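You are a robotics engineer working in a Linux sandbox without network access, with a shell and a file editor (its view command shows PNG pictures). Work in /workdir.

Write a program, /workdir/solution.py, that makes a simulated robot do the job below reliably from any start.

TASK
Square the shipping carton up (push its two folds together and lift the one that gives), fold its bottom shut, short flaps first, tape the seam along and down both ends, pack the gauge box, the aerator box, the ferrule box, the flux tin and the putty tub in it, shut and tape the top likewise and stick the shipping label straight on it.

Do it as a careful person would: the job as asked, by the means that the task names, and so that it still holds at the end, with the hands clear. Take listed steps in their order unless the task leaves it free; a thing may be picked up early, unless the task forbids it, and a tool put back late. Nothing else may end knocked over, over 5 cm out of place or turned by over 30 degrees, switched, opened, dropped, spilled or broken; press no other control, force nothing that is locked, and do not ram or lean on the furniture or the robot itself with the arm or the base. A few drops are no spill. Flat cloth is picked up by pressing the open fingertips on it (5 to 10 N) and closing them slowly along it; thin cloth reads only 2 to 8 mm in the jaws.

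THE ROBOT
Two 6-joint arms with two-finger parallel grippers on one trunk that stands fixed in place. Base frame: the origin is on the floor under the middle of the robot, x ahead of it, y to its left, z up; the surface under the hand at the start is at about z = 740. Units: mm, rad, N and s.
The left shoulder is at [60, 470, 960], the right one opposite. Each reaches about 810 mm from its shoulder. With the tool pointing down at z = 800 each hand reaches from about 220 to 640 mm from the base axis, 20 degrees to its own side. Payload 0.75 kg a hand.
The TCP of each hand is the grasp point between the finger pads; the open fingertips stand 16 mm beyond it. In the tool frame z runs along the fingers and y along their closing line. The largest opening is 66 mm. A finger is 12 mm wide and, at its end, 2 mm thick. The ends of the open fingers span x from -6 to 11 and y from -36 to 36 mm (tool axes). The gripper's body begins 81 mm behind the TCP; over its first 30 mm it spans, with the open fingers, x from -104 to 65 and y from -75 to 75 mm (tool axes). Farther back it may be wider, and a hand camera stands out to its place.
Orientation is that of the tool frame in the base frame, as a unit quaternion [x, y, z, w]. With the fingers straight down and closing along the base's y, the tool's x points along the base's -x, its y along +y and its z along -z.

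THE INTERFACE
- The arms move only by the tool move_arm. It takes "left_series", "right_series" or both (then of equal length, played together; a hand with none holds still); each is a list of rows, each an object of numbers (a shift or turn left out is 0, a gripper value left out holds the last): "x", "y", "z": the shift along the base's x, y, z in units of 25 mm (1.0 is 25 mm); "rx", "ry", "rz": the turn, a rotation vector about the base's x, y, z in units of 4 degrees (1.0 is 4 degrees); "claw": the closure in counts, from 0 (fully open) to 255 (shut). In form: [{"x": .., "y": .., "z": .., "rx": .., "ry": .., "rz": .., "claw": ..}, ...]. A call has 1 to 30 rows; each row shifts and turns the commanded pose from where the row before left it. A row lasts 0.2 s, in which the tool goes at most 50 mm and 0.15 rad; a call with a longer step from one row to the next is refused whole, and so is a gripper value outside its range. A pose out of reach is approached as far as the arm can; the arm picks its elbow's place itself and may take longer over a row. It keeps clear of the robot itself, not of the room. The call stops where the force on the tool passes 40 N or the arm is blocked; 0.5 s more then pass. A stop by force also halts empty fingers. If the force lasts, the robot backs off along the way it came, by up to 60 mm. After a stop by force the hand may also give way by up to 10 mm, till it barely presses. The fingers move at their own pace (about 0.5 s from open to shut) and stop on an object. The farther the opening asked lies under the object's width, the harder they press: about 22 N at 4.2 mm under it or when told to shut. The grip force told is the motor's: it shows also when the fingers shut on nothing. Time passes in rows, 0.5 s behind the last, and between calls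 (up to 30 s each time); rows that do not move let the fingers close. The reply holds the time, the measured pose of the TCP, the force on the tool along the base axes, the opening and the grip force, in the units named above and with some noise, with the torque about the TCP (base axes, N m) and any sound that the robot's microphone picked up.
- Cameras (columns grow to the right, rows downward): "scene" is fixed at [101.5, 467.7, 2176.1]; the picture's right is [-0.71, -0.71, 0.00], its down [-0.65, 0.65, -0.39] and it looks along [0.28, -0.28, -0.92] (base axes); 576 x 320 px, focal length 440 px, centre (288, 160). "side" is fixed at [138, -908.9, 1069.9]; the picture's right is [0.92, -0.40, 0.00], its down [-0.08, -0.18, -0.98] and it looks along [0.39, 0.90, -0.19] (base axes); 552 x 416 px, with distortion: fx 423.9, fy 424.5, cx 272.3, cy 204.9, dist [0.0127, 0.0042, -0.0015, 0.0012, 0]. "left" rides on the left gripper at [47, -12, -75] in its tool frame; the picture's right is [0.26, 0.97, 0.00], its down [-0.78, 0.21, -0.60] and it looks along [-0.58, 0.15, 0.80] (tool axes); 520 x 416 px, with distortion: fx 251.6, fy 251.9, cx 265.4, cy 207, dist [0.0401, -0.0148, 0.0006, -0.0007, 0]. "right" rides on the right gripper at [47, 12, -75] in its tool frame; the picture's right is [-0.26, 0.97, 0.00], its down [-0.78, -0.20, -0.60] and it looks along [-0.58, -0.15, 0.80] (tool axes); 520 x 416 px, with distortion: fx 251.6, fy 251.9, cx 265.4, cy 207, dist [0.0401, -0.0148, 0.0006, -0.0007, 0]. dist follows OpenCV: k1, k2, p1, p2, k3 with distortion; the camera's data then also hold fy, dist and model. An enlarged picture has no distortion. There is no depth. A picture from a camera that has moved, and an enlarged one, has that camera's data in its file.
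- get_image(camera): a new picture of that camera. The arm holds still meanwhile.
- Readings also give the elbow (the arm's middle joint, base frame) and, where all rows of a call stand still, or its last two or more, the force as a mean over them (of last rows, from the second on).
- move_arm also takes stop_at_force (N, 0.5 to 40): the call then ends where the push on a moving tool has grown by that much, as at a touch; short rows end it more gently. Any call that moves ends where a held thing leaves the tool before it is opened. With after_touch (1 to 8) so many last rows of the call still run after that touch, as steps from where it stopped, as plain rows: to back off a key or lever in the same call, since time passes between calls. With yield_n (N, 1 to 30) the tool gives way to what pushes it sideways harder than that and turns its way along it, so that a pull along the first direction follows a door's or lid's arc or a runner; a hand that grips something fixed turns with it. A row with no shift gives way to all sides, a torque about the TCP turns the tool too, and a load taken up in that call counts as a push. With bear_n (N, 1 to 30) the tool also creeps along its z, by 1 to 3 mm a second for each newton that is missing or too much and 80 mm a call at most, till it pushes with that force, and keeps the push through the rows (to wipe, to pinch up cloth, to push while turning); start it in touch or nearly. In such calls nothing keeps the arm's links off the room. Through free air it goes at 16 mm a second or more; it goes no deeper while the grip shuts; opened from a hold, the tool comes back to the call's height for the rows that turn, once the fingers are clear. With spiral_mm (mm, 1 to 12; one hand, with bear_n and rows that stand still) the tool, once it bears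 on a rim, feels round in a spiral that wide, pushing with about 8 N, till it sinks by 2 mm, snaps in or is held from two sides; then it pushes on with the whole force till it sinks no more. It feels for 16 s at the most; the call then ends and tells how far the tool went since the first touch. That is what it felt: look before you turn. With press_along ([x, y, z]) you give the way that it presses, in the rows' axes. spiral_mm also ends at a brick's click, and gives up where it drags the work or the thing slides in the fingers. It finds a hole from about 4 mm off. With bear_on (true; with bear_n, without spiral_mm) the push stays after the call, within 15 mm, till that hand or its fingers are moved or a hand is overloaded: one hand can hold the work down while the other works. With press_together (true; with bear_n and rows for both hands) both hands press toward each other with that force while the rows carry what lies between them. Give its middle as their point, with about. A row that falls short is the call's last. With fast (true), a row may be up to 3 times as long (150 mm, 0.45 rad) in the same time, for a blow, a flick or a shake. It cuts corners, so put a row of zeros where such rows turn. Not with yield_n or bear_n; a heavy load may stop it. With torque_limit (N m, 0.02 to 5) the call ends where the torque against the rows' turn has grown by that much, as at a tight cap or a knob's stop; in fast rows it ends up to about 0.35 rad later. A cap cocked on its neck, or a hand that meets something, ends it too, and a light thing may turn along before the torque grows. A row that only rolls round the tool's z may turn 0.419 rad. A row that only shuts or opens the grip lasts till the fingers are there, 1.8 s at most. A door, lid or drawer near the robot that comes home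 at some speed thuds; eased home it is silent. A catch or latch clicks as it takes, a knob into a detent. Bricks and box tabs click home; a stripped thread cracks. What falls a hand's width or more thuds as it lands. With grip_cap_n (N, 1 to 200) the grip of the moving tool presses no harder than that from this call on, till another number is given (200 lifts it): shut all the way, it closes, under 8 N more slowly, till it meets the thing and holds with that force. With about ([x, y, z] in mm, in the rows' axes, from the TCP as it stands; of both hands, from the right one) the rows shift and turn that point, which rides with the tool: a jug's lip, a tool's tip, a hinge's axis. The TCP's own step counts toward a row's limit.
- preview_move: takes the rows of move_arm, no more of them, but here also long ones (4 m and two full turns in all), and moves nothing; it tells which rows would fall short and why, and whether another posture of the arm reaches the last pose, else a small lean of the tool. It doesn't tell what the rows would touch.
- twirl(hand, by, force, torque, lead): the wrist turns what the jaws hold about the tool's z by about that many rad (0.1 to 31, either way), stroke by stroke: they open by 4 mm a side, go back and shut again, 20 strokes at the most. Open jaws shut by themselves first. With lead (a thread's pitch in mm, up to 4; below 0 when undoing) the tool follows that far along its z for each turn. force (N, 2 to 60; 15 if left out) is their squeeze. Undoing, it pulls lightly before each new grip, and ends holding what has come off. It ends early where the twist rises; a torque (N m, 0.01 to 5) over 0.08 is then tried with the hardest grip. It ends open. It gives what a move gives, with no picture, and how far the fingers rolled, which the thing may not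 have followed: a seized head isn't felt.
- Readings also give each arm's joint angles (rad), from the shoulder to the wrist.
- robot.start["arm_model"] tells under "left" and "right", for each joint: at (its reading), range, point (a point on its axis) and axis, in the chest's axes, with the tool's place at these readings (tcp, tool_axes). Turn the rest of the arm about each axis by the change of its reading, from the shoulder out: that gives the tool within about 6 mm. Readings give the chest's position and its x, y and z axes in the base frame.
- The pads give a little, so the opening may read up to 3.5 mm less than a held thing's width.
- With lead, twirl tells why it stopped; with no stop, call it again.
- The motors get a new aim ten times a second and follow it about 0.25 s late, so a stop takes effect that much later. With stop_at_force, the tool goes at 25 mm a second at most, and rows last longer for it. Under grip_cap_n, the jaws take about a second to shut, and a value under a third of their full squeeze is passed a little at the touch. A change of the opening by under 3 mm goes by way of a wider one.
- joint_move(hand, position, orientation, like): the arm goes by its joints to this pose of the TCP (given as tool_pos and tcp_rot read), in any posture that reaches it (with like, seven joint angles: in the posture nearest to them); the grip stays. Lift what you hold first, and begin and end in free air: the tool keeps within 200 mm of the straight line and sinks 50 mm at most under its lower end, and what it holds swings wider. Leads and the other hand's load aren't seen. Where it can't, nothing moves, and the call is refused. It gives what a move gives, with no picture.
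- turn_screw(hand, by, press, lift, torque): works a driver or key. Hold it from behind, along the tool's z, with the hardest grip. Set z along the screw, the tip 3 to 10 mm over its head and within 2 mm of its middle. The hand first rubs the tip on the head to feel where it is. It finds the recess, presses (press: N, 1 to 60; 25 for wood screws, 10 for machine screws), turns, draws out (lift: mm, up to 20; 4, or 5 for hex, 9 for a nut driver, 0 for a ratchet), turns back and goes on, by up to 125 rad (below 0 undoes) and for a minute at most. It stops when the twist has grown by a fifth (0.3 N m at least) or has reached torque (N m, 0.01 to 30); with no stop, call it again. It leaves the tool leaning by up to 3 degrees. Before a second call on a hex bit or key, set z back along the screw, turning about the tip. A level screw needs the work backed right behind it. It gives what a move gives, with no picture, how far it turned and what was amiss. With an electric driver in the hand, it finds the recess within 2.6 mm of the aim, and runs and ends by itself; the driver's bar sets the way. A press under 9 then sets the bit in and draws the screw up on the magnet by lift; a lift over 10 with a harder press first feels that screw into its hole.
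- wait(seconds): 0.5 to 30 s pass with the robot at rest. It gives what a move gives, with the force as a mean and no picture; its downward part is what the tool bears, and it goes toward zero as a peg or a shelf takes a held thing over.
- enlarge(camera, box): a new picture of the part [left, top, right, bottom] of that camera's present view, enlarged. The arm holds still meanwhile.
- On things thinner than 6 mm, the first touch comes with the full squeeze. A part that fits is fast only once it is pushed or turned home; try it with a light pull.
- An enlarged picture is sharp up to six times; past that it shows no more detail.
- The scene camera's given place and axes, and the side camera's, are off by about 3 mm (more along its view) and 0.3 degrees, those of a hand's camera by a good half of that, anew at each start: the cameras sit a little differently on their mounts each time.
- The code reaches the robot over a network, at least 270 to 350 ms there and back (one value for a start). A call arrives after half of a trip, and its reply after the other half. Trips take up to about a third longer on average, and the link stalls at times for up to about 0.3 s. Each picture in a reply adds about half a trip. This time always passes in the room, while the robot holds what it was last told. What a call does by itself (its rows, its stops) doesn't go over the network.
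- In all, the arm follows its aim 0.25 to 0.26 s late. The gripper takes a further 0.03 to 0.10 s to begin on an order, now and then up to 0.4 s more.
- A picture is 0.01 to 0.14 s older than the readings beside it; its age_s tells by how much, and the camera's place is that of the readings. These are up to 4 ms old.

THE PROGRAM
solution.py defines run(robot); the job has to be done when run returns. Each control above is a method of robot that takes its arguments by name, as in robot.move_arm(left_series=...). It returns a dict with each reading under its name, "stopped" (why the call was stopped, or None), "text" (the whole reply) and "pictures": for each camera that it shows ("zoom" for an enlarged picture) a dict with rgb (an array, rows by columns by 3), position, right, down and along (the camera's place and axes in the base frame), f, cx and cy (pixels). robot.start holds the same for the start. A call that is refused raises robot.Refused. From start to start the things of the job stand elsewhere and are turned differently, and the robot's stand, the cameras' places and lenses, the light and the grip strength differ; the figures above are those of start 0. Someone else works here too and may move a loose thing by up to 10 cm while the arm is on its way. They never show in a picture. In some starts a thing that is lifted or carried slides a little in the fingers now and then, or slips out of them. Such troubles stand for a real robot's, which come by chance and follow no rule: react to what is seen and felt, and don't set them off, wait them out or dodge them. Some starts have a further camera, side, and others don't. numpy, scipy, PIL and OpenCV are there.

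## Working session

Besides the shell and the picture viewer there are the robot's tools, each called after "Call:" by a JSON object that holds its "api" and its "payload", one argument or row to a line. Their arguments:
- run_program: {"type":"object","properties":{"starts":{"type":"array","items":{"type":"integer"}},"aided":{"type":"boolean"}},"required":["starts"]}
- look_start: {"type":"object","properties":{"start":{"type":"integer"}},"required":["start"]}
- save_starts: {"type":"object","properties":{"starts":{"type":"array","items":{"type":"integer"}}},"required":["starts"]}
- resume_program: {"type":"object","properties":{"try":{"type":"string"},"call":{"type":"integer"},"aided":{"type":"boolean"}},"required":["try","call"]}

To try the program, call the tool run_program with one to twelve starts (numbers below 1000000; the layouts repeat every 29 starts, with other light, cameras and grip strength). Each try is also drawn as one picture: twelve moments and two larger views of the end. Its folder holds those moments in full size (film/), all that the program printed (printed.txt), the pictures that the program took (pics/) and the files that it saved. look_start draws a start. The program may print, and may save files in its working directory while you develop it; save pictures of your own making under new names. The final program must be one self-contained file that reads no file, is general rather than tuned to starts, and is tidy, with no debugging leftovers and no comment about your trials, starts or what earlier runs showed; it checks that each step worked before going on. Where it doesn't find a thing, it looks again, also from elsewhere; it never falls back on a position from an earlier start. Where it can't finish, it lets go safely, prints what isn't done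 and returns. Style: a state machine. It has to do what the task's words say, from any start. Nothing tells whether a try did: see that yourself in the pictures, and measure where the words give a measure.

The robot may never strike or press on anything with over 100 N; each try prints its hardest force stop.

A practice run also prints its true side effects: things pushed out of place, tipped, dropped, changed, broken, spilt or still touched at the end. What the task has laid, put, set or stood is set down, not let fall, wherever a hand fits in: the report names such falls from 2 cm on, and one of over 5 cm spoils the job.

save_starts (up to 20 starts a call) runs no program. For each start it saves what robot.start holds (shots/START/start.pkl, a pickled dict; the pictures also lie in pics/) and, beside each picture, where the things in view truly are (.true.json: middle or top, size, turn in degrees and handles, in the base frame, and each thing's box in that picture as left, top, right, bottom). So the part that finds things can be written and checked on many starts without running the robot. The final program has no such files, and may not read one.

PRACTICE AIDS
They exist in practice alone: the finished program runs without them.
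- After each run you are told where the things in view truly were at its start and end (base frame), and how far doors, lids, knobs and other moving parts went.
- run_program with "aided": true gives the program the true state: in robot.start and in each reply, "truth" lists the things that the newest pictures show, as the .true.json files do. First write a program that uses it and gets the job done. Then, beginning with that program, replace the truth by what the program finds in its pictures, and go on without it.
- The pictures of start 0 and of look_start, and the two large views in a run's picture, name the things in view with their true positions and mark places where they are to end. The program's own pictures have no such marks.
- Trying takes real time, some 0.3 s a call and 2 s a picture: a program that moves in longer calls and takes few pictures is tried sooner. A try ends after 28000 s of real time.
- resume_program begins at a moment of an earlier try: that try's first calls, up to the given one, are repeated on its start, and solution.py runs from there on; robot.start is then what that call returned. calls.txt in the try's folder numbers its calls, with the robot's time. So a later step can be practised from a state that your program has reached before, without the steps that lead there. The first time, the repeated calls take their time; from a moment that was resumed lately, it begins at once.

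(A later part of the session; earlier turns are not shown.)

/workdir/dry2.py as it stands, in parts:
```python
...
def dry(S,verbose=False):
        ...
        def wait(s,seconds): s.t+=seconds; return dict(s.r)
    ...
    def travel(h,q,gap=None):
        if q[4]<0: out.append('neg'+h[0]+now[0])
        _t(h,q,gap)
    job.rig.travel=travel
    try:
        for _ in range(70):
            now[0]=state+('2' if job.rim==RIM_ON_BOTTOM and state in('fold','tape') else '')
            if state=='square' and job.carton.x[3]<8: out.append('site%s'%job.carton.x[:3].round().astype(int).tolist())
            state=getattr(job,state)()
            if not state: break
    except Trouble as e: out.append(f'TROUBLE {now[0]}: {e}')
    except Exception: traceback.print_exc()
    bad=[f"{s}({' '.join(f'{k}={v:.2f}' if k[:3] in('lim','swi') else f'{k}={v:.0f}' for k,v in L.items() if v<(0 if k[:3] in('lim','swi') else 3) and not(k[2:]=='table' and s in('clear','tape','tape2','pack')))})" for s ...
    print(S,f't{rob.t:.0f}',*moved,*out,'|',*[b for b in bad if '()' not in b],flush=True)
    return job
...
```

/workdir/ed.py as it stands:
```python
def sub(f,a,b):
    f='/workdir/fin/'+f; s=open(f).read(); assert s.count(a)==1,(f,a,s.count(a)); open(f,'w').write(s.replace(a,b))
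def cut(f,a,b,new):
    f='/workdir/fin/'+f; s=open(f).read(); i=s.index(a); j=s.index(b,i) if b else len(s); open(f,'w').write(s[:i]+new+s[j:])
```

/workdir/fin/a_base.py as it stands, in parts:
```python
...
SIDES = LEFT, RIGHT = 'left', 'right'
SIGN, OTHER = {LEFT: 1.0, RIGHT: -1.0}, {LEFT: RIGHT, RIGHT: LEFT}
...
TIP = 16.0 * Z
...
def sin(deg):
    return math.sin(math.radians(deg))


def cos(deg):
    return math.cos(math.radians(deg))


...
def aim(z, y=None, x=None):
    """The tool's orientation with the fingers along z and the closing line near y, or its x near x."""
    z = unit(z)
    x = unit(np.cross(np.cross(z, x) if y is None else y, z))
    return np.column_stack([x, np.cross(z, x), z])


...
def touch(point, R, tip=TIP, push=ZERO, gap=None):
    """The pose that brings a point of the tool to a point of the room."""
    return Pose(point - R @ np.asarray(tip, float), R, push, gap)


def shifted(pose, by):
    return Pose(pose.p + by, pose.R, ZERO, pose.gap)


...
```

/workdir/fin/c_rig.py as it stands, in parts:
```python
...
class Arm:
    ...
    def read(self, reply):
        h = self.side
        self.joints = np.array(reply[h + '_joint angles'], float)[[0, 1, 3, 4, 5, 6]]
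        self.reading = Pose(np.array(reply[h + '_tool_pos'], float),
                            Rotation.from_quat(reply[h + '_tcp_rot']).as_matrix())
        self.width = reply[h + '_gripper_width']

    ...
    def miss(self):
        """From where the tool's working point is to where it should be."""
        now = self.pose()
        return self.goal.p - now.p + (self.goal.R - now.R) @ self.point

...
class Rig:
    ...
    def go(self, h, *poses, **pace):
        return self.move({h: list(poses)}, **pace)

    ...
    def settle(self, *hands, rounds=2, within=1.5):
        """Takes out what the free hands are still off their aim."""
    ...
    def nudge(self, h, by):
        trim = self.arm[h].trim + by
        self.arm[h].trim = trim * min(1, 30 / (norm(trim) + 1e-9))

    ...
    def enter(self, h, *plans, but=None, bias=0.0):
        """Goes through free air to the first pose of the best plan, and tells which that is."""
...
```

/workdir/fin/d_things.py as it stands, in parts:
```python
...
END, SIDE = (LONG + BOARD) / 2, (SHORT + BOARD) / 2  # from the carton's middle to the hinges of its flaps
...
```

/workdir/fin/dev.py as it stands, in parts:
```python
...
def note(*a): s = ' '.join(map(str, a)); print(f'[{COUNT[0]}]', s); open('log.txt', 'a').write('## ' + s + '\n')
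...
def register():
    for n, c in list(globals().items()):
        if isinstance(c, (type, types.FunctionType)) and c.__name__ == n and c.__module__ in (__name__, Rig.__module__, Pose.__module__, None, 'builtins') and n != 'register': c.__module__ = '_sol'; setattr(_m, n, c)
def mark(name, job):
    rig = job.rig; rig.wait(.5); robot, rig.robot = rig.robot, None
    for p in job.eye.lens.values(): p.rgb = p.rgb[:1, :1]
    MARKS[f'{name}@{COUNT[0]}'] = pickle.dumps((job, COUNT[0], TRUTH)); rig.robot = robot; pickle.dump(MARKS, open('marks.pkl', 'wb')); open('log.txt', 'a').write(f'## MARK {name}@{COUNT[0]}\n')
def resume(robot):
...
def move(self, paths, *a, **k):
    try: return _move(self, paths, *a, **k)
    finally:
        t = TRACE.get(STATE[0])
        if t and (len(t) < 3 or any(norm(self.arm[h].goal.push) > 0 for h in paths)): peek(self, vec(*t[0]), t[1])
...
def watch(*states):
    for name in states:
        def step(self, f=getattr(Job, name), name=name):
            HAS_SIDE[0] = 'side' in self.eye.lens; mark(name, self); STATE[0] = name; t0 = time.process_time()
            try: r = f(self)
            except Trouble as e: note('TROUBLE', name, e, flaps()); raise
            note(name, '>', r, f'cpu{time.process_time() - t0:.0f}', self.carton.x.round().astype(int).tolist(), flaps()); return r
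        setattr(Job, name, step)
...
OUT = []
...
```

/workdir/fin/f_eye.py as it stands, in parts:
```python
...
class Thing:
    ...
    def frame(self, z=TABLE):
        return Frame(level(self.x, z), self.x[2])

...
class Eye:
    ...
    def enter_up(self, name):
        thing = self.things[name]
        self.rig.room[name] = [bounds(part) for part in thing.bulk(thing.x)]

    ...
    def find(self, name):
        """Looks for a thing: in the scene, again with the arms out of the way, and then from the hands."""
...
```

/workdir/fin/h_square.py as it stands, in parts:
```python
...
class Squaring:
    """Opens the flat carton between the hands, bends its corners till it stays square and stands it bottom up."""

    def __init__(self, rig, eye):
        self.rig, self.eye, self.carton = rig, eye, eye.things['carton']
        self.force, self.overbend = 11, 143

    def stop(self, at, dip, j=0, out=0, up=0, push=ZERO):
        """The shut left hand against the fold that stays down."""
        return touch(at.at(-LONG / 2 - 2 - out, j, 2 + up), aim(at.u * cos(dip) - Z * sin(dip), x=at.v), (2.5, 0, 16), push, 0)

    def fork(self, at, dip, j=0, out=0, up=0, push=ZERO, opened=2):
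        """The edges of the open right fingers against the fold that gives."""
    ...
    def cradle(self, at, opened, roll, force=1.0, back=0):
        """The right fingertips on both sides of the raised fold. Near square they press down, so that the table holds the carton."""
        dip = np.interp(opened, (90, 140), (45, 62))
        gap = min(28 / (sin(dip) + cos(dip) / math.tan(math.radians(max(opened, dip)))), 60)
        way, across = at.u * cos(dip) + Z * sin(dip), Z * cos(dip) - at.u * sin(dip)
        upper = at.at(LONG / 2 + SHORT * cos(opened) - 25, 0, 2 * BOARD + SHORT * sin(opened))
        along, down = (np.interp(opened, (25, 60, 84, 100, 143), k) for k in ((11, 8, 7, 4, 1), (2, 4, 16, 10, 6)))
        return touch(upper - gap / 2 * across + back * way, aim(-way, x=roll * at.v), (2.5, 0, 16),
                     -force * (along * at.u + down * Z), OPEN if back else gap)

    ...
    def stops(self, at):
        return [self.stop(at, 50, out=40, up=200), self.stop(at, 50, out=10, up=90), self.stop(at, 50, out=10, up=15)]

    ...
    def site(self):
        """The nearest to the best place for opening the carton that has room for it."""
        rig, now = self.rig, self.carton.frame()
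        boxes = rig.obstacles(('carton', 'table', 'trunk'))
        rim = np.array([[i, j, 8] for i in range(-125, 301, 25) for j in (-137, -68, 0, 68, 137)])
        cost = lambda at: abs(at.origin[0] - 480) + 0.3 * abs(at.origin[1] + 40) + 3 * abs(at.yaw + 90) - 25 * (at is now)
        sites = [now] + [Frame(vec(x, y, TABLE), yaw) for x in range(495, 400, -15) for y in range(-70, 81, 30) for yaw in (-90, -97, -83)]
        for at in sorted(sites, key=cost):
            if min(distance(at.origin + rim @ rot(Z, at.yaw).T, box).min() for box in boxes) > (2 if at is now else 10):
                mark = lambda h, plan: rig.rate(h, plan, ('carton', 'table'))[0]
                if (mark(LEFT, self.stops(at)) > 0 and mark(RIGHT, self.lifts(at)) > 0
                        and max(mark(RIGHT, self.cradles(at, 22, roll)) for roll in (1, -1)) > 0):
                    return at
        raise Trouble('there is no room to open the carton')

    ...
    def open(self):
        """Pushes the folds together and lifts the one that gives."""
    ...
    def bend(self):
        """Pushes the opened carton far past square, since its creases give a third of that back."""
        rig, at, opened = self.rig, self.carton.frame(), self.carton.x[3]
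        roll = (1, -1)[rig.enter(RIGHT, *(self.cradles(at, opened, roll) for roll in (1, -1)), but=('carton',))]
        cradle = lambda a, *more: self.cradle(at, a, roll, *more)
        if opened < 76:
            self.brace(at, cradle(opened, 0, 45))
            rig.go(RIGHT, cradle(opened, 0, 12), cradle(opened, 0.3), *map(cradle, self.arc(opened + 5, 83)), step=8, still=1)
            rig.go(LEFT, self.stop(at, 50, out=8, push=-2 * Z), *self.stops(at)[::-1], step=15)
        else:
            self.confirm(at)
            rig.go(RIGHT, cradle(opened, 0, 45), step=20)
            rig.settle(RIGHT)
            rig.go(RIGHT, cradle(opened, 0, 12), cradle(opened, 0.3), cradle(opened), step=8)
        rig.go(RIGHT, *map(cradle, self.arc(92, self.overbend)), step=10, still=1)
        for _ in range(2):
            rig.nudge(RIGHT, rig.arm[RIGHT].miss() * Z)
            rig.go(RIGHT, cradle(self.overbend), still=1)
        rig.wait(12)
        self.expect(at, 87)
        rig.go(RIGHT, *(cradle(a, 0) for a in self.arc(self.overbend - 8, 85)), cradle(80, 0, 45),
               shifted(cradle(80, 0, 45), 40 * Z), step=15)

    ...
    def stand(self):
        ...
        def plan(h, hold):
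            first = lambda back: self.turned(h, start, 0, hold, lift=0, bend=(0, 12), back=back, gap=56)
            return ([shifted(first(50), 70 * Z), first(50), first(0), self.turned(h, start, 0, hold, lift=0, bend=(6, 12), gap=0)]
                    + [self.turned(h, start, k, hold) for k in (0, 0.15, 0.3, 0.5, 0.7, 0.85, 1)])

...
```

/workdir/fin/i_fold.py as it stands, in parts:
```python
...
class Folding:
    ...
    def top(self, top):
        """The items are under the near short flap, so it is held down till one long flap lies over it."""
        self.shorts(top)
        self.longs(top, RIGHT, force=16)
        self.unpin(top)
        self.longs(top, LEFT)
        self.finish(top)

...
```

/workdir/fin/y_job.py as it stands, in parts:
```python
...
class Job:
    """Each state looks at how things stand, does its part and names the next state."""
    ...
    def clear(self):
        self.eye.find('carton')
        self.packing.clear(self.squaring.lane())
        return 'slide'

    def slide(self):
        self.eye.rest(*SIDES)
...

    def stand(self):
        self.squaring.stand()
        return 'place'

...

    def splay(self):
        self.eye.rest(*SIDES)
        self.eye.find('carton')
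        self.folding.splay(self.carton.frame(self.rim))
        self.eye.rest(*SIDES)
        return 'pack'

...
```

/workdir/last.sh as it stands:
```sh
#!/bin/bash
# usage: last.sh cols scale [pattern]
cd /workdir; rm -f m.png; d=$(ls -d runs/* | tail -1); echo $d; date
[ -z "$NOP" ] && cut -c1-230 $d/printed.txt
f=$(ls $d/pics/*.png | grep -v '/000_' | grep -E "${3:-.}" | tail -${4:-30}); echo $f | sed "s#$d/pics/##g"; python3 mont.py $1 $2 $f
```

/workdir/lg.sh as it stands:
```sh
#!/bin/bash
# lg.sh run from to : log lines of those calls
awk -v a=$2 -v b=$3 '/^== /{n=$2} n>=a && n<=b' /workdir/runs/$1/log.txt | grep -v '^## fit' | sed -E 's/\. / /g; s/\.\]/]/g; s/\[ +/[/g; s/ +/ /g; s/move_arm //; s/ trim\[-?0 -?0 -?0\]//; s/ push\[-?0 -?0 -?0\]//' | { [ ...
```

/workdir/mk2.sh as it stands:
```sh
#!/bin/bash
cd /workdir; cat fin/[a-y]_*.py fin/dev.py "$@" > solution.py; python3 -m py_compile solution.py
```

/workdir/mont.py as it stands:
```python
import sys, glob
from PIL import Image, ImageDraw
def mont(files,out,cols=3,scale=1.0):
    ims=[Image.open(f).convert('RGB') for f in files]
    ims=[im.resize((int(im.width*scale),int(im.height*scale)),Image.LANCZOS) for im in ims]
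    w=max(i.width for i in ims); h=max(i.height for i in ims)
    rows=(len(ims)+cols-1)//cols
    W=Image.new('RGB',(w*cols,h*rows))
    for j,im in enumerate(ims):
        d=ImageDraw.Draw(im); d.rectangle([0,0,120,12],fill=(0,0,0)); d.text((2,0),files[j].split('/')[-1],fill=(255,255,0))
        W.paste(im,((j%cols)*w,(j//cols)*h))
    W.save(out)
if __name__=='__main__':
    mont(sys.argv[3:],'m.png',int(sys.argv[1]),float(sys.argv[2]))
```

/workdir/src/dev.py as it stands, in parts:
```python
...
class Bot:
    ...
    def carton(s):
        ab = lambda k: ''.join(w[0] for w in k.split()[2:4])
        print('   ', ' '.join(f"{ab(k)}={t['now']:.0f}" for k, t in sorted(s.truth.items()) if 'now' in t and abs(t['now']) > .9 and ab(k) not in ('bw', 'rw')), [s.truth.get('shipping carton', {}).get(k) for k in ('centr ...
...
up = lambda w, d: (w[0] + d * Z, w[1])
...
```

View /workdir/m.png

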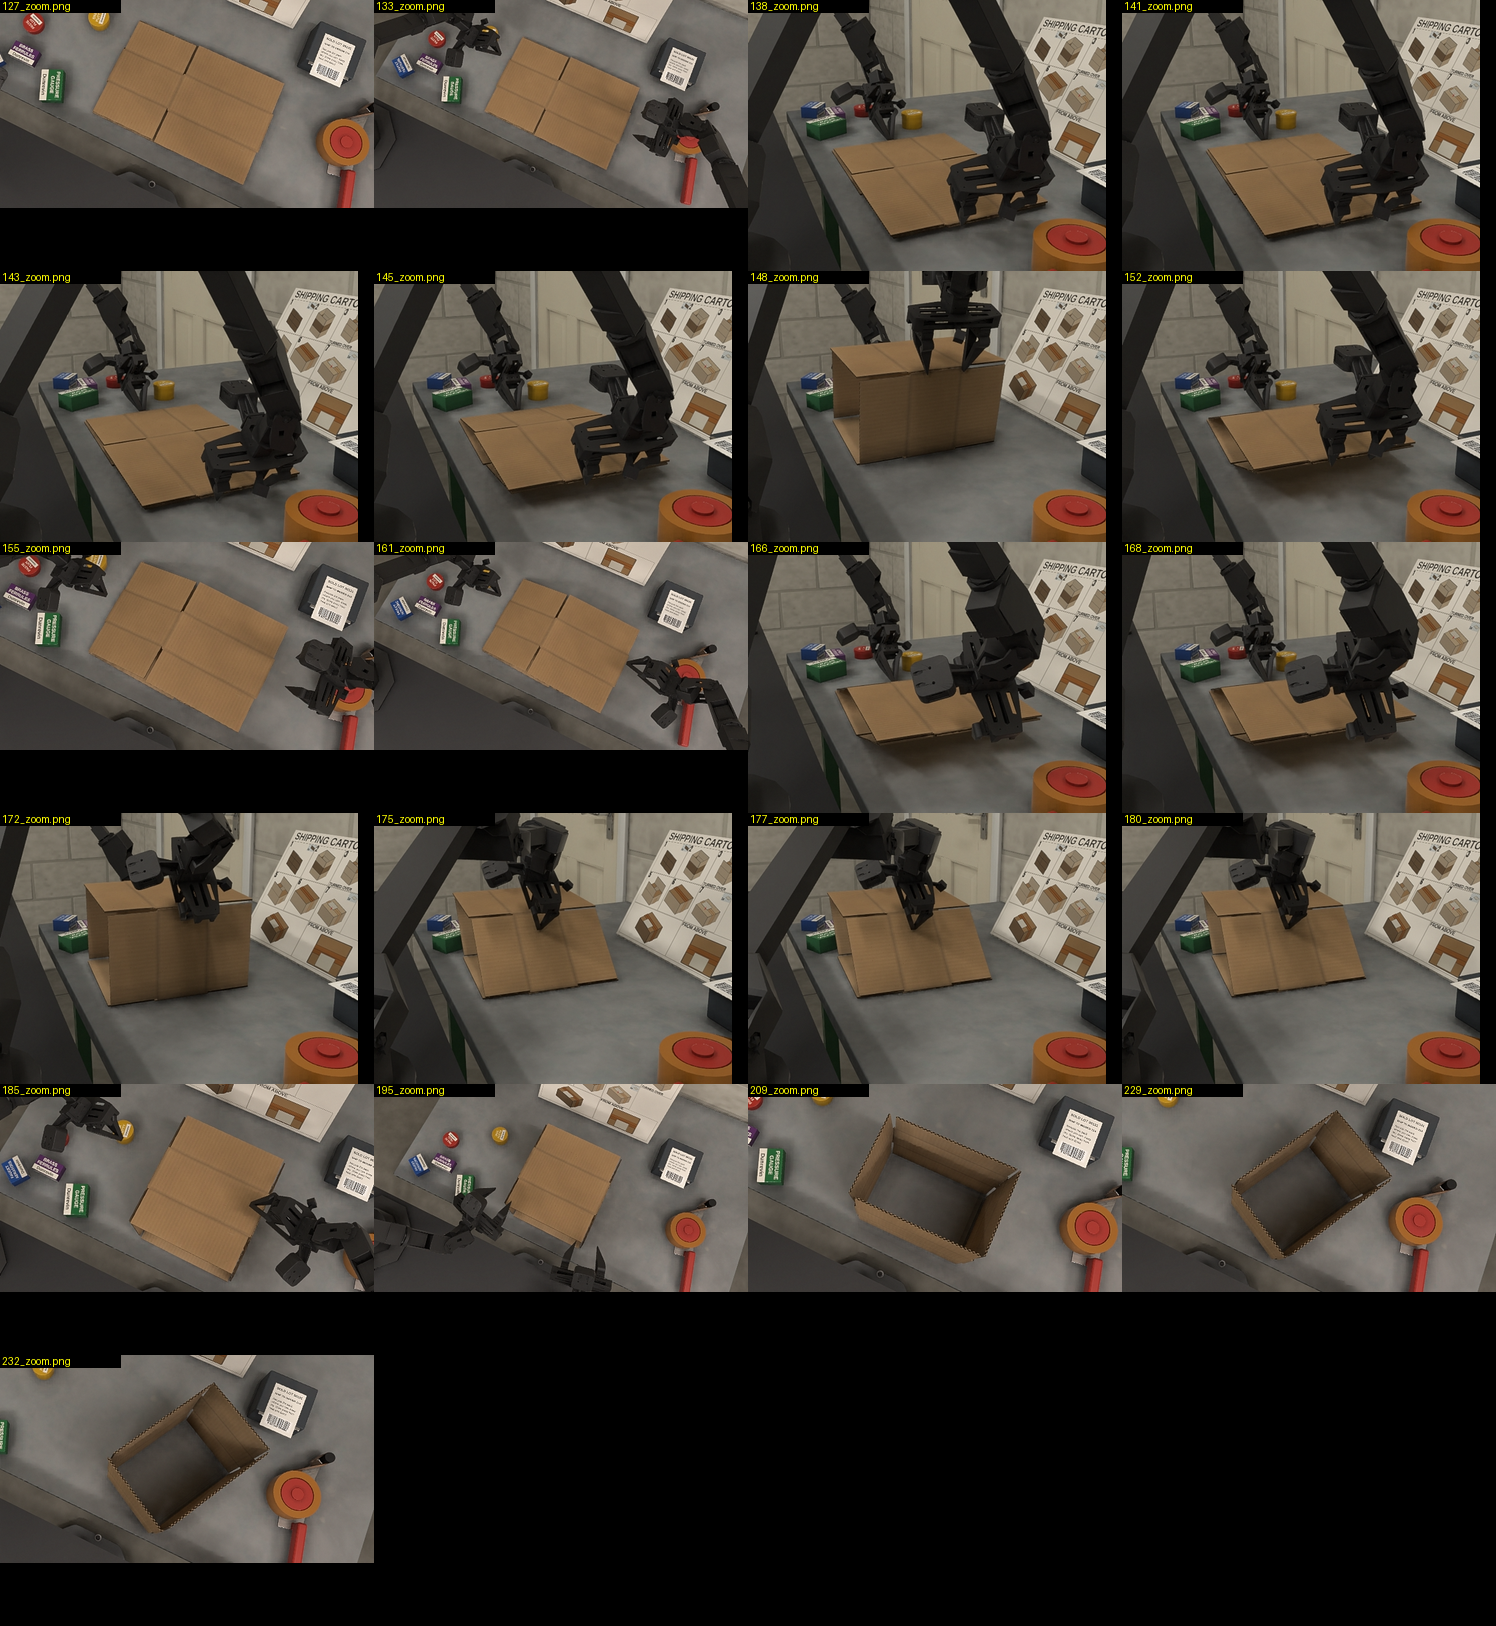

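```bash
cd /workdir
python3 - <<'E'
from ed import *
f='h_square.py'
sub(f,'''        for _ in range(2):
            rig.nudge(RIGHT, rig.arm[RIGHT].miss() * Z)
            rig.go(RIGHT, cradle(self.overbend), still=1)
''','')
sub(f,"self.force, self.overbend = 11, 143","self.force = 11")
sub(f,'''and stands it bottom up."""
''','''and stands it bottom up."""

    OVERBEND = 135
''')
s=open('fin/'+f).read().replace('self.overbend','self.OVERBEND').replace('(25, 60, 84, 100, 143)','(25, 60, 84, 100, 135)').replace('((11, 8, 7, 4, 1), (2, 4, 16, 10, 6))','((11, 8, 6, 3, 0), (2, 4, 16, 11, 9))'); open('fin/'+f,'w').write(s)
E
cat > exp/full.py <<'E'
register()
watch('survey','calibrate','clear','slide','square','stand','place','fold','tape','turn','splay','pack','carry','label')
def run(robot):
    job, state = resume(robot)
    try: job.run(state)
    except Trouble: pass
    finally: note('; '.join(OUT))
E
cat > exp/tr.py <<'E'
TRACE['stand'] = (380, 0, 870), 300
Job.place = lambda s: None
E
echo "055_start6 151" > resume.txt; ./mk2.sh exp/full.py exp/tr.py
```

```text
(no output)
```

Call:
{"api": "resume_program", "payload": {
  "try": "055_start6",
  "call": 151,
  "aided": true
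}}

```text
start 6: the program ran to its end; ended at 351 s after 13 calls; force stops 0; side effects: none; picture: runs/056_start6/film.png
truly, at the start (base frame, mm): shipping carton middle [425.0, 85.0, 742.0], turned -90.0 degrees; gauge box middle [303.0, 319.0, 758.0], turned -156.0 degrees; shipping carton inside top [380.0, 85.0, 828.0], turned -90.0 degrees; aerator box middle [304.0, 497.0, 755.0], turned 56.0 degrees; ferrule box middle [638.0, 124.0, 754.0], turned -123.0 degrees; flux tin middle [430.0, 446.0, 752.0], turned 71.0 degrees; putty tub middle [513.0, 296.0, 759.0], turned 10.0 degrees; shipping label middle [645.0, -275.0, 815.0], turned -90.0 degrees; shipping carton back bottom flap middle [331.0, -85.0, 752.0], turned to 0.0 degrees (shut 90.0, open 0.0); shipping carton front bottom flap middle [331.0, 85.0, 742.0], turned to 0.0 degrees (shut 90.0, open 0.0); shipping carton left bottom flap middle [335.0, 120.0, 749.0], turned to 0.0 degrees (shut 90.0, open 0.0); shipping carton right bottom flap middle [335.0, -120.0, 745.0], turned to -0.0 degrees (shut 90.0, open 0.0); shipping carton back wall middle [425.0, -85.0, 752.0], turned to 178.0 degrees (shut 90.0, open 0.0); shipping carton left wall middle [425.0, 120.0, 749.0], turned to 2.0 degrees (shut 90.0, open 0.0); shipping carton right wall middle [425.0, -120.0, 745.0], turned to 2.0 degrees (shut 90.0, open 0.0); shipping carton back top flap middle [519.0, -85.0, 752.0], turned to 0.0 degrees (shut 90.0, open 0.0)
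truly, at the end (base frame, mm): shipping carton middle [436.0, 0.0, 742.0], turned -91.0 degrees; gauge box middle [303.0, 319.0, 758.0], turned -156.0 degrees; shipping carton inside top [392.0, 1.0, 828.0], turned -91.0 degrees; aerator box middle [304.0, 497.0, 755.0], turned 56.0 degrees; ferrule box middle [347.0, 425.0, 754.0], turned -91.0 degrees; flux tin middle [430.0, 446.0, 752.0], turned 71.0 degrees; putty tub middle [514.0, 301.0, 759.0], turned 11.0 degrees; shipping label middle [645.0, -275.0, 815.0], turned -90.0 degrees; shipping carton right bottom flap middle [345.0, -114.0, 828.0], turned to -0.0 degrees (shut 90.0, open 0.0); shipping carton back bottom flap middle [343.0, 14.0, 915.0], turned to 0.0 degrees (shut 90.0, open 0.0); shipping carton left bottom flap middle [349.0, 130.0, 828.0], turned to 0.0 degrees (shut 90.0, open 0.0); shipping carton right wall middle [435.0, -115.0, 829.0], turned to 94.0 degrees (shut 90.0, open 0.0); shipping carton left wall middle [439.0, 128.0, 828.0], turned to 94.0 degrees (shut 90.0, open 0.0); shipping carton back wall middle [437.0, 12.0, 915.0], turned to 86.0 degrees (shut 90.0, open 0.0); shipping carton front bottom flap middle [343.0, 2.0, 742.0], turned to 0.1 degrees (shut 90.0, open 0.0); shipping carton left top flap middle [529.0, 127.0, 828.0], turned to 0.1 degrees (shut 90.0, open 0.0)
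truly, parts that move: shipping carton back bottom flap turns from 90 (shut) to 0 (open) degrees: 0 at the start, 0 to 0 on the way, 0 at the end; shipping carton front bottom flap turns from 90 (shut) to 0 (open) degrees: 0 at the start, 0 to 0.1 on the way, 0.1 at the end; shipping carton left bottom flap turns from 90 (shut) to 0 (open) degrees: 0 at the start, 0 to 0 on the way, 0 at the end; shipping carton right bottom flap turns from 90 (shut) to 0 (open) degrees: -0 at the start, -0 to -0 on the way, -0 at the end; shipping carton back wall turns from 90 (shut) to 0 (open) degrees: 178 at the start, 45 to 178 on the way, 86 at the end; shipping carton left wall turns from 90 (shut) to 0 (open) degrees: 2 at the start, 2 to 135 on the way, 94 at the end; shipping carton right wall turns from 90 (shut) to 0 (open) degrees: 2 at the start, 2 to 135 on the way, 94 at the end; shipping carton back top flap turns from 90 (shut) to 0 (open) degrees: 0 at the start, 0 to 0 on the way, 0 at the end
[151] resumed 055_start6 stand@151 0.9
[164] TROUBLE stand the carton is no longer where it was lw=94 [[436.0, 0.0, 742.0], -91.0, 0]
[164]
```

```bash
cd /workdir && python3 - <<'E'
from ed import *
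f='i_fold.py'
cut(f,'    def splay(','\x00' if 0 else None,'''    def splay(self, top, angle):
        """Bends the long flaps outward; they come back by nearly half."""
        rig = self.rig

        def pose(h, bend, clear=0, up=0, force=0):
            out = SIGN[h] * top.v
            on = out * cos(bend) - Z * sin(bend)
            point = top.origin + (SIDE + 55 * sin(bend)) * out + (55 * cos(bend) + 2 + up) * Z - (clear + 18 * cos(bend)) * on
            return touch(point, aim(-Z * sin(70) - out * cos(70), x=-out), TIP, force * on, 0)

        for h in SIDES:
            rig.enter(h, [pose(h, 0, -40, 80), pose(h, 0, 20, 70), pose(h, 0, 20), pose(h, angle)])
        rig.move({h: pose(h, 0, 20, 55) for h in SIDES})
        rig.settle(*SIDES)
        rig.move({h: [pose(h, 0, 20)] + [pose(h, a, force=min(5, a / 6)) for a in np.linspace(0, angle, 6)] for h in SIDES}, step=10)
        rig.wait(3)
        rig.move({h: [pose(h, 0.7 * angle), pose(h, 0.35 * angle), pose(h, 0.3 * angle, up=100)] for h in SIDES}, step=20)
        self.carton.x[6:], self.carton.spread = 5 - 0.58 * angle, (20, 20, 6, 4, 4, 4, 10, 10)
        self.eye.enter_up('carton')
''')
f='y_job.py'
sub(f,"self.folding.splay(self.carton.frame(self.rim))","self.folding.splay(self.carton.frame(self.rim), 98)")
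sub(f,'''        self.eye.find('carton')
        (self.folding.bottom''','''        self.eye.find('carton')
        if self.carton.x[6:].max() > 0:
            self.folding.splay(self.carton.frame(self.rim), 26)
            return 'fold'
        (self.folding.bottom''')
sub(f,'''    def stand(self):
''','''    def stand(self):
        self.eye.find('carton')
''')
E
python3 - <<'E'
s=open('/workdir/dry2.py').read()
s=s.replace("            state=getattr(job,state)()","            if state=='fold' and not hasattr(job,'once'): job.once=1; job.carton.x[6]=2\n            state=getattr(job,state)()")
open('/workdir/dry2.py','w').write(s)
E
python3 dry2.py 6 | grep -v JUMP; echo "047_start6 98" > resume.txt; echo "TRACE['stand'] = (380, 0, 870), 300" > exp/tr.py; ./mk2.sh exp/full.py exp/tr.py
```

```text
6 t248 fe[351, 419] site[450, 50, -97] TROUBLE fold: the left arm has no good way to do the next move | square(l:putty=-13)
```

Call:
{"api": "resume_program", "payload": {
  "try": "047_start6",
  "call": 98,
  "aided": true
}}

```text
start 6: the program ran to its end; ended at 416 s after 88 calls; force stops 0; side effects: none; picture: runs/057_start6/film.png
truly, at the start (base frame, mm): shipping carton middle [425.0, 85.0, 742.0], turned -90.0 degrees; gauge box middle [303.0, 319.0, 758.0], turned -156.0 degrees; shipping carton inside top [380.0, 85.0, 828.0], turned -90.0 degrees; aerator box middle [304.0, 497.0, 755.0], turned 56.0 degrees; ferrule box middle [638.0, 124.0, 754.0], turned -123.0 degrees; flux tin middle [430.0, 446.0, 752.0], turned 71.0 degrees; putty tub middle [513.0, 296.0, 759.0], turned 10.0 degrees; shipping label middle [645.0, -275.0, 815.0], turned -90.0 degrees; shipping carton back bottom flap middle [331.0, -85.0, 752.0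], turned to 0.0 degrees (shut 90.0, open 0.0); shipping carton front bottom flap middle [331.0, 85.0, 742.0], turned to 0.0 degrees (shut 90.0, open 0.0); shipping carton left bottom flap middle [335.0, 120.0, 749.0], turned to 0.0 degrees (shut 90.0, open 0.0); shipping carton right bottom flap middle [335.0, -120.0, 745.0], turned to -0.0 degrees (shut 90.0, open 0.0); shipping carton back wall middle [425.0, -85.0, 752.0], turned to 178.0 degrees (shut 90.0, open 0.0); shipping carton left wall middle [425.0, 120.0, 749.0], turned to 2.0 degrees (shut 90.0, open 0.0); shipping carton right wall middle [425.0, -120.0, 745.0], turned to 2.0 degrees (shut 90.0, open 0.0); shipping carton back top flap middle [519.0, -85.0, 752.0], turned to 0.0 degrees (shut 90.0, open 0.0)
truly, at the end (base frame, mm): shipping carton middle [362.0, -173.0, 876.0], turned -28.0 degrees; gauge box middle [303.0, 319.0, 758.0], turned -156.0 degrees; shipping carton inside top [402.0, -97.0, 921.0], turned -28.0 degrees; aerator box middle [304.0, 497.0, 755.0], turned 56.0 degrees; ferrule box middle [347.0, 425.0, 754.0], turned -91.0 degrees; flux tin middle [430.0, 446.0, 752.0], turned 71.0 degrees; putty tub middle [513.0, 296.0, 759.0], turned 10.0 degrees; shipping label middle [645.0, -275.0, 815.0], turned -90.0 degrees; shipping carton front bottom flap middle [362.0, -173.0, 970.0], turned to 0.8 degrees (shut 90.0, open 0.0); red tape gun middle [444.0, -391.0, 769.0], turned 10.0 degrees; shipping carton front top flap middle [362.0, -172.0, 783.0], turned to 1.4 degrees (shut 90.0, open 0.0); shipping carton left bottom flap middle [291.0, -37.0, 966.0], turned to -7.2 degrees (shut 90.0, open 0.0); shipping carton right bottom flap middle [513.0, -155.0, 966.0], turned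 to -3.9 degrees (shut 90.0, open 0.0); shipping carton left wall middle [295.0, -39.0, 876.0], turned to 89.6 degrees (shut 90.0, open 0.0); shipping carton right wall middle [511.0, -154.0, 876.0], turned to 89.6 degrees (shut 90.0, open 0.0); shipping carton left top flap middle [295.0, -39.0, 787.0], turned to -0.0 degrees (shut 90.0, open 0.0)
truly, parts that move: shipping carton back bottom flap turns from 90 (shut) to 0 (open) degrees: 0 at the start, 0 to 4.9 on the way, 4.9 at the end; shipping carton front bottom flap turns from 90 (shut) to 0 (open) degrees: 0 at the start, 0 to 0.8 on the way, 0.8 at the end; shipping carton left bottom flap turns from 90 (shut) to 0 (open) degrees: 0 at the start, -20 to 0 on the way, -7.2 at the end; shipping carton right bottom flap turns from 90 (shut) to 0 (open) degrees: -0 at the start, -16.4 to -0 on the way, -3.9 at the end; shipping carton back wall turns from 90 (shut) to 0 (open) degrees: 178 at the start, 45 to 178 on the way, 90.4 at the end; shipping carton left wall turns from 90 (shut) to 0 (open) degrees: 2 at the start, 2 to 135 on the way, 89.6 at the end; shipping carton right wall turns from 90 (shut) to 0 (open) degrees: 2 at the start, 2 to 135 on the way, 89.6 at the end; shipping carton back top flap turns from 90 (shut) to 0 (open) degrees: 0 at the start, 0 to 0.2 on the way, 0.2 at the end
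[98] resumed 047_start6 square@98 0.9
[116] square > square cpu1 [433, 86, -90, 30] lw=20 [[425.0, 85.0, 742.0], -90.0, 0]
[132] square > square cpu1 [432, 84, -91, 87] lw=93 [[424.0, 85.0, 742.0], -90.0, 0]
[134] square > stand cpu0 [431, 81, -92, 93] lw=93 [[422.0, 80.0, 742.0], -92.0, 0]
[162] stand > place cpu2 [380, -30, -90, 88, -5, -5, 0, 0] bb=5 lb=-7 lw=88 rb=-1 [[289.0, -33.0, 876.0], -88.0, 90]
[179] place > place cpu1 [405, -95, -28, 88, -7, -2, -1, 5] bb=5 lb=-7 lw=90 rb=-4 [[362.0, -173.0, 876.0], -28.0, 90]
[183] place > fold cpu0 [411, -96, -28, 89, -8, -4, 0, 6] bb=5 ft=1 lb=-7 lw=90 rb=-4 [[362.0, -173.0, 876.0], -28.0, 90]
[186] TROUBLE fold the left arm has no good way to do the next move bb=5 ft=1 lb=-7 lw=90 rb=-4 [[362.0, -173.0, 876.0], -28.0, 90]
[186]
```

```bash
cd /workdir && ./lg.sh 057_start6 134 163 | cut -c1-230; NOP=1 ./last.sh 4 0.7 zoom 15
```

```text
134 enlarge scene |## spot carton True [430.7 80.6 -91.8 93.1] true [422.0, 80.0, 742.0] -92.0 |## square > stand cpu0 [431, 81, -92, 93] lw=93 [[422.0, 80.0, 742.0], -92.0, 0]
135 wait t309.6 |## MARK stand@135
136 enlarge scene |## spot carton True [430.7 80.9 -91.8 93.1] true [422.0, 80.0, 742.0] -92.0
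137 30 l t317.4 | l p[345 310 899] miss[-27 -88 42] r67 F[4 -5 -1] w0.0
138 15 l t321.3 | l p[319 222 949] miss[-1 -0 -7] r1 F[3 -5 -2] w0.0
139 get_image side
140 enlarge side |## lw=93 [[422.0, 80.0, 742.0], -92.0, 0]
141 3 l t324.2 | l p[318 223 949] miss[-0 -1 -7] r1 F[2 -0 -3] w56.3
142 26 r t330.7 | r p[290 -33 946] miss[-1 -1 -13] r1 F[1 2 3] w65.3
143 enlarge side |## lw=93 [[422.0, 80.0, 742.0], -92.0, 0]
144 3 r t332.9 | r p[290 -33 945] miss[-0 -2 -12] r1 F[0 2 3] w55.7
145 enlarge scene |## spot carton True [431 81.7 -91.7 92.7] true [422.0, 80.0, 742.0] -92.0
146 4 lr t335.9 | l p[298 220 877] miss[-1 -0 -8] r1 F[1 -1 4] w56.3 | r p[287 -36 878] miss[-0 -1 -12] r1 F[1 2 3] w55.7
147 enlarge side |## bb=5 lw=92 [[428.0, 79.0, 742.0], -92.0, 0]
148 2 lr t337.8 | l p[297 221 868] miss[-0 -1 2] r1 trim[-1 -0 -8] F[2 0 3] w56.3 | r p[287 -37 865] miss[-0 0 0] r1 trim[-0 -1 -12] F[0 1 3] w55.7
149 enlarge side |## bb=5 lw=92 [[428.0, 79.0, 742.0], -92.0, 0]
150 2 l t339.6 | l p[297 222 868] miss[-0 -2 2] r1 trim[-1 -2 -6] F[1 0 -4] w56.3
151 enlarge side |## bb=5 lw=92 [[428.0, 79.0, 742.0], -92.0, 0]
152 6 lr t342.2 | l p[339 206 846] miss[0 2 -1] r1 trim[-1 -2 -6] F[-3 4 4] w56.3 | r p[334 -28 848] miss[-1 -1 -0] r2 trim[-0 -1 -12] F[-2 -6 3] w55.7
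153 enlarge side |## bb=5 lw=92 [[428.0, 79.0, 742.0], -92.0, 0]
154 6 lr t344.8 | l p[342 219 844] miss[-3 -4 1] r1 trim[-1 -2 -6] F[1 -3 -0] w2.5 | r p[339 -40 846] miss[-6 4 2] r1 trim[-0 -1 -12] F[1 7 -0] w2.8
155 enlarge side |## bb=5 lb=-9 lw=93 rb=-9 [[432.0, 81.0, 742.0], -92.0, 1]
156 24 lr t351.0 | l p[396 108 982] miss[1 0 0] r1 trim[-1 -2 -6] F[-10 7 -3] w2.7 | r p[401 -161 984] miss[-1 1 -1] r2 trim[-0 -1 -12] F[-10 -6 -3] w2.6
157 enlarge side |## bb=5 lb=-15 lw=88 rb=-10 [[288.0, -32.0, 885.0], -88.0, 89]
158 5 lr t353.4 | l p[397 106 975] miss[-0 2 -9] r2 trim[-1 -2 -6] F[7 -2 14] w2.4 | r p[403 -165 972] miss[-3 5 -5] r2 trim[-0 -1 -12] F[7 0 14] w2.9
159 enlarge side |## bb=5 lb=-20 lw=88 rb=-9 [[288.0, -35.0, 876.0], -88.0, 90]
160 3 lr t356.4 | l p[398 108 965] miss[-1 0 1] r1 trim[-1 -2 -6] F[-4 2 1] w44.4 | r p[404 -164 972] miss[-4 4 -5] r2 trim[-0 -1 -12] F[5 3 1] w44.8
161 4 lr t358.2 | l p[424 122 1012] miss[0 2 -1] r1 trim[-1 -2 -6] F[-12 7 -4] w44.4 | r p[418 -168 1018] miss[-0 -1 -0] r2 trim[-0 -1 -12] F[-11 -7 -4] w44.8
162 enlarge side |## bb=5 lb=-7 lw=88 rb=-1 [[289.0, -33.0, 876.0], -88.0, 90] |## stand > place cpu2 [380, -30, -90, 88, -5, -5, 0, 0] bb=5 lb=-7 lw=88 rb=-1 [[289.0, -33.0, 876.0], -88.0, 90]
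163 wait t360.1 |## MARK place@163
runs/057_start6
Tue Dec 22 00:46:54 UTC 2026
170_zoom.png 175_zoom.png 178_zoom.png 180_zoom.png 182_zoom.png 184_zoom.png 187_zoom.png 189_zoom.png 191_zoom.png 193_zoom.png 195_zoom.png 199_zoom.png 203_zoom.png 222_zoom.png 225_zoom.png
```

View /workdir/m.png

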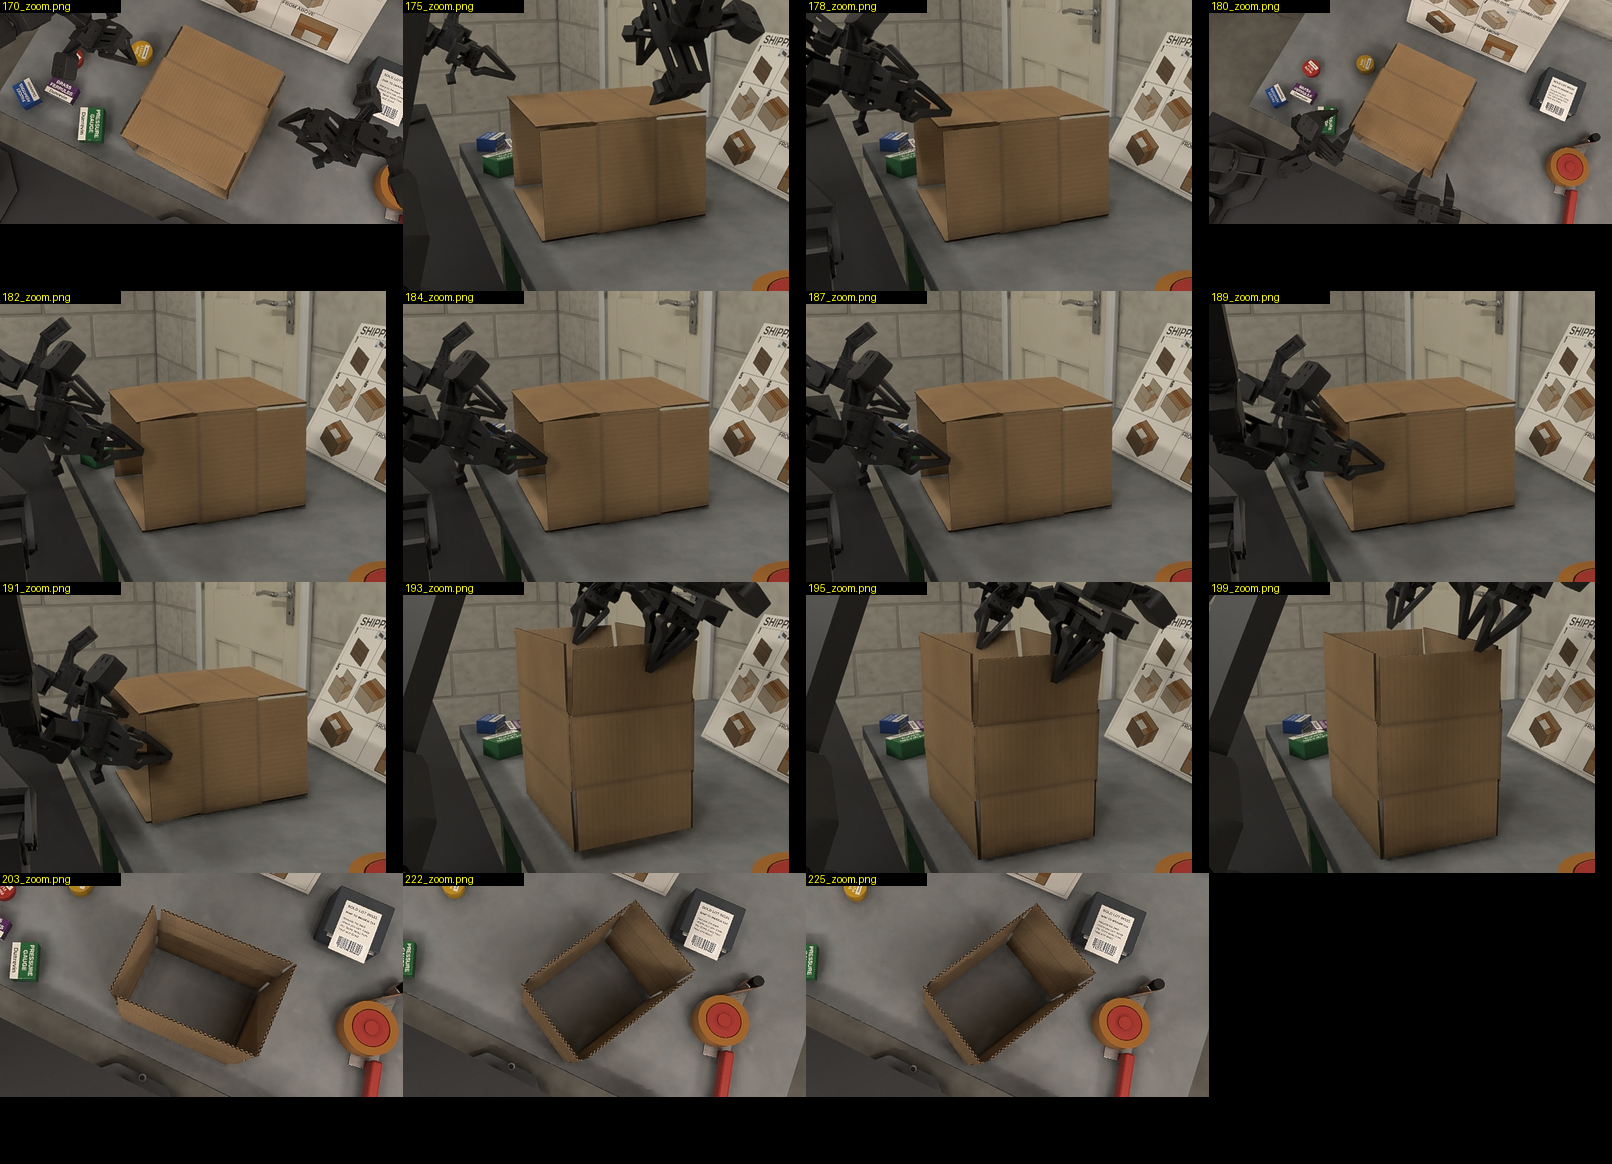

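```bash
cd /workdir && python3 - <<'E'
from ed import *
f='h_square.py'
sub(f,"[shifted(first(50), 70 * Z), first(50), first(0),","[first(70), first(45), first(0),")
sub(f,"if (mark(LEFT, self.stops(at)) > 0","if (mark(LEFT, [*self.stops(at), self.stop(at, 50, out=10)]) > 0")
sub('y_job.py','''        if self.carton.x[6:].max() > 0:
            self.folding.splay(self.carton.frame(self.rim), 26)
            return 'fold'
''','')
E
sed -i "/job.once=1/d" dry2.py; python3 dry2.py 6 0 | grep -v JUMP & python3 dry2.py 15 7 | grep -v JUMP; wait; echo "057_start6 135" > resume.txt; ./mk2.sh exp/full.py
```

```text
15 t1084 pu[423, 397] fe[415, 313] site[488, -7, -87] neglsquare neglsquare negrturn negrcarry negrlabel | square(r:gun=2 swingl=-0.10) stand(swingl=-0.10) turn(swingr=-0.10) splay(swingr=-0.10) carry(swingr=-0.10) label(swingr=-0.10)
7 t1126 fe[401, 315] ae[329, 483] neglclear site[480, 50, -90] negrturn negrcarry | clear(swingl=-0.10) square(liml=-0.03) stand(liml=-0.01) turn(swingr=-0.10) splay(swingr=-0.10) carry(swingr=-0.10)
6 t1087 fe[351, 419] site[405, 50, -90] negrturn negrcarry | tape(limr=-0.03) turn(swingr=-0.10) splay(swingr=-0.10) carry(swingr=-0.10) tape2(limr=-0.03)
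0 t1113 pu[340, 398] fe[476, 470] site[480, 20, -97] neglsquare neglsquare negrturn negrcarry | square(swingl=-0.10) stand(swingl=-0.10) turn(swingr=-0.10) splay(swingr=-0.10) carry(swingr=-0.10)
```

Call:
{"api": "resume_program", "payload": {
  "try": "057_start6",
  "call": 135,
  "aided": true
}}

```text
start 6: the program ran to its end; ended at 452 s after 62 calls; force stops 0; side effects: sold carton right is still touched; sold carton left bottom is still touched; sold carton right bottom is still touched; picture: runs/058_start6/film.png
truly, at the start (base frame, mm): shipping carton middle [425.0, 85.0, 742.0], turned -90.0 degrees; gauge box middle [303.0, 319.0, 758.0], turned -156.0 degrees; shipping carton inside top [380.0, 85.0, 828.0], turned -90.0 degrees; aerator box middle [304.0, 497.0, 755.0], turned 56.0 degrees; ferrule box middle [638.0, 124.0, 754.0], turned -123.0 degrees; flux tin middle [430.0, 446.0, 752.0], turned 71.0 degrees; putty tub middle [513.0, 296.0, 759.0], turned 10.0 degrees; shipping label middle [645.0, -275.0, 815.0], turned -90.0 degrees; shipping carton back bottom flap middle [331.0, -85.0, 752.0], turned to 0.0 degrees (shut 90.0, open 0.0); shipping carton front bottom flap middle [331.0, 85.0, 742.0], turned to 0.0 degrees (shut 90.0, open 0.0); shipping carton left bottom flap middle [335.0, 120.0, 749.0], turned to 0.0 degrees (shut 90.0, open 0.0); shipping carton right bottom flap middle [335.0, -120.0, 745.0], turned to -0.0 degrees (shut 90.0, open 0.0); shipping carton back wall middle [425.0, -85.0, 752.0], turned to 178.0 degrees (shut 90.0, open 0.0); shipping carton left wall middle [425.0, 120.0, 749.0], turned to 2.0 degrees (shut 90.0, open 0.0); shipping carton right wall middle [425.0,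 -120.0, 745.0], turned to 2.0 degrees (shut 90.0, open 0.0); shipping carton back top flap middle [519.0, -85.0, 752.0], turned to 0.0 degrees (shut 90.0, open 0.0)
truly, at the end (base frame, mm): shipping carton middle [357.0, -170.0, 876.0], turned -28.0 degrees; gauge box middle [303.0, 319.0, 758.0], turned -156.0 degrees; shipping carton inside top [397.0, -94.0, 921.0], turned -28.0 degrees; aerator box middle [304.0, 497.0, 755.0], turned 56.0 degrees; ferrule box middle [347.0, 425.0, 754.0], turned -91.0 degrees; flux tin middle [430.0, 446.0, 752.0], turned 71.0 degrees; putty tub middle [513.0, 296.0, 759.0], turned 10.0 degrees; shipping label middle [645.0, -275.0, 815.0], turned -90.0 degrees; shipping carton right bottom flap middle [485.0, -141.0, 885.0], turned to 152.9 degrees (shut 90.0, open 0.0); shipping carton right wall middle [503.0, -149.0, 876.0], turned to 91.8 degrees (shut 90.0, open 0.0); shipping carton left bottom flap middle [321.0, -52.0, 902.0], turned to 118.7 degrees (shut 90.0, open 0.0); shipping carton left wall middle [288.0, -35.0, 876.0], turned to 91.8 degrees (shut 90.0, open 0.0); shipping carton back bottom flap middle [434.0, -14.0, 970.0], turned to -1.1 degrees (shut 90.0, open 0.0); shipping carton back wall middle [433.0, -14.0, 876.0], turned to 88.2 degrees (shut 90.0, open 0.0); shipping carton right top flap middle [503.0, -150.0, 787.0], turned to -0.0 degrees (shut 90.0, open 0.0); shipping carton left top flap middle [288.0, -35.0, 787.0], turned to 0.0 degrees (shut 90.0, open 0.0)
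truly, parts that move: shipping carton back bottom flap turns from 90 (shut) to 0 (open) degrees: 0 at the start, -1.1 to 0 on the way, -1.1 at the end; shipping carton front bottom flap turns from 90 (shut) to 0 (open) degrees: 0 at the start, -0.2 to 0.4 on the way, -0.2 at the end; shipping carton left bottom flap turns from 90 (shut) to 0 (open) degrees: 0 at the start, -19.8 to 125.5 on the way, 118.7 at the end; shipping carton right bottom flap turns from 90 (shut) to 0 (open) degrees: -0 at the start, -15.9 to 154.2 on the way, 152.9 at the end; shipping carton back wall turns from 90 (shut) to 0 (open) degrees: 178 at the start, 45 to 178 on the way, 88.2 at the end; shipping carton left wall turns from 90 (shut) to 0 (open) degrees: 2 at the start, 2 to 135 on the way, 91.8 at the end; shipping carton right wall turns from 90 (shut) to 0 (open) degrees: 2 at the start, 2 to 135 on the way, 91.8 at the end; shipping carton back top flap turns from 90 (shut) to 0 (open) degrees: 0 at the start, 0 to 0.3 on the way, 0.3 at the end
[135] resumed 057_start6 stand@135 0.8
[152] stand > place cpu2 [380, -30, -90, 88, -5, -5, 0, 0] lb=-7 lw=88 rb=-3 [[422.0, 82.0, 742.0], -92.0, 0]
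[170] place > place cpu1 [405, -95, -28, 88, -7, -3, -1, 0] lb=-5 lw=90 rb=-3 [[362.0, -171.0, 876.0], -28.0, 90]
[174] place > fold cpu0 [411, -94, -28, 89, -6, -3, 0, 1] lb=-5 lw=90 rb=-3 [[362.0, -171.0, 876.0], -28.0, 90]
[197] TROUBLE fold a move was cut short: stopped in row 1 (right hand): the held thing left the tool; the commanded pose is now the bb=-1 lb=119 lw=92 rb=152 [[357.0, -170.0, 876.0], -28.0, 90]
[197]
```

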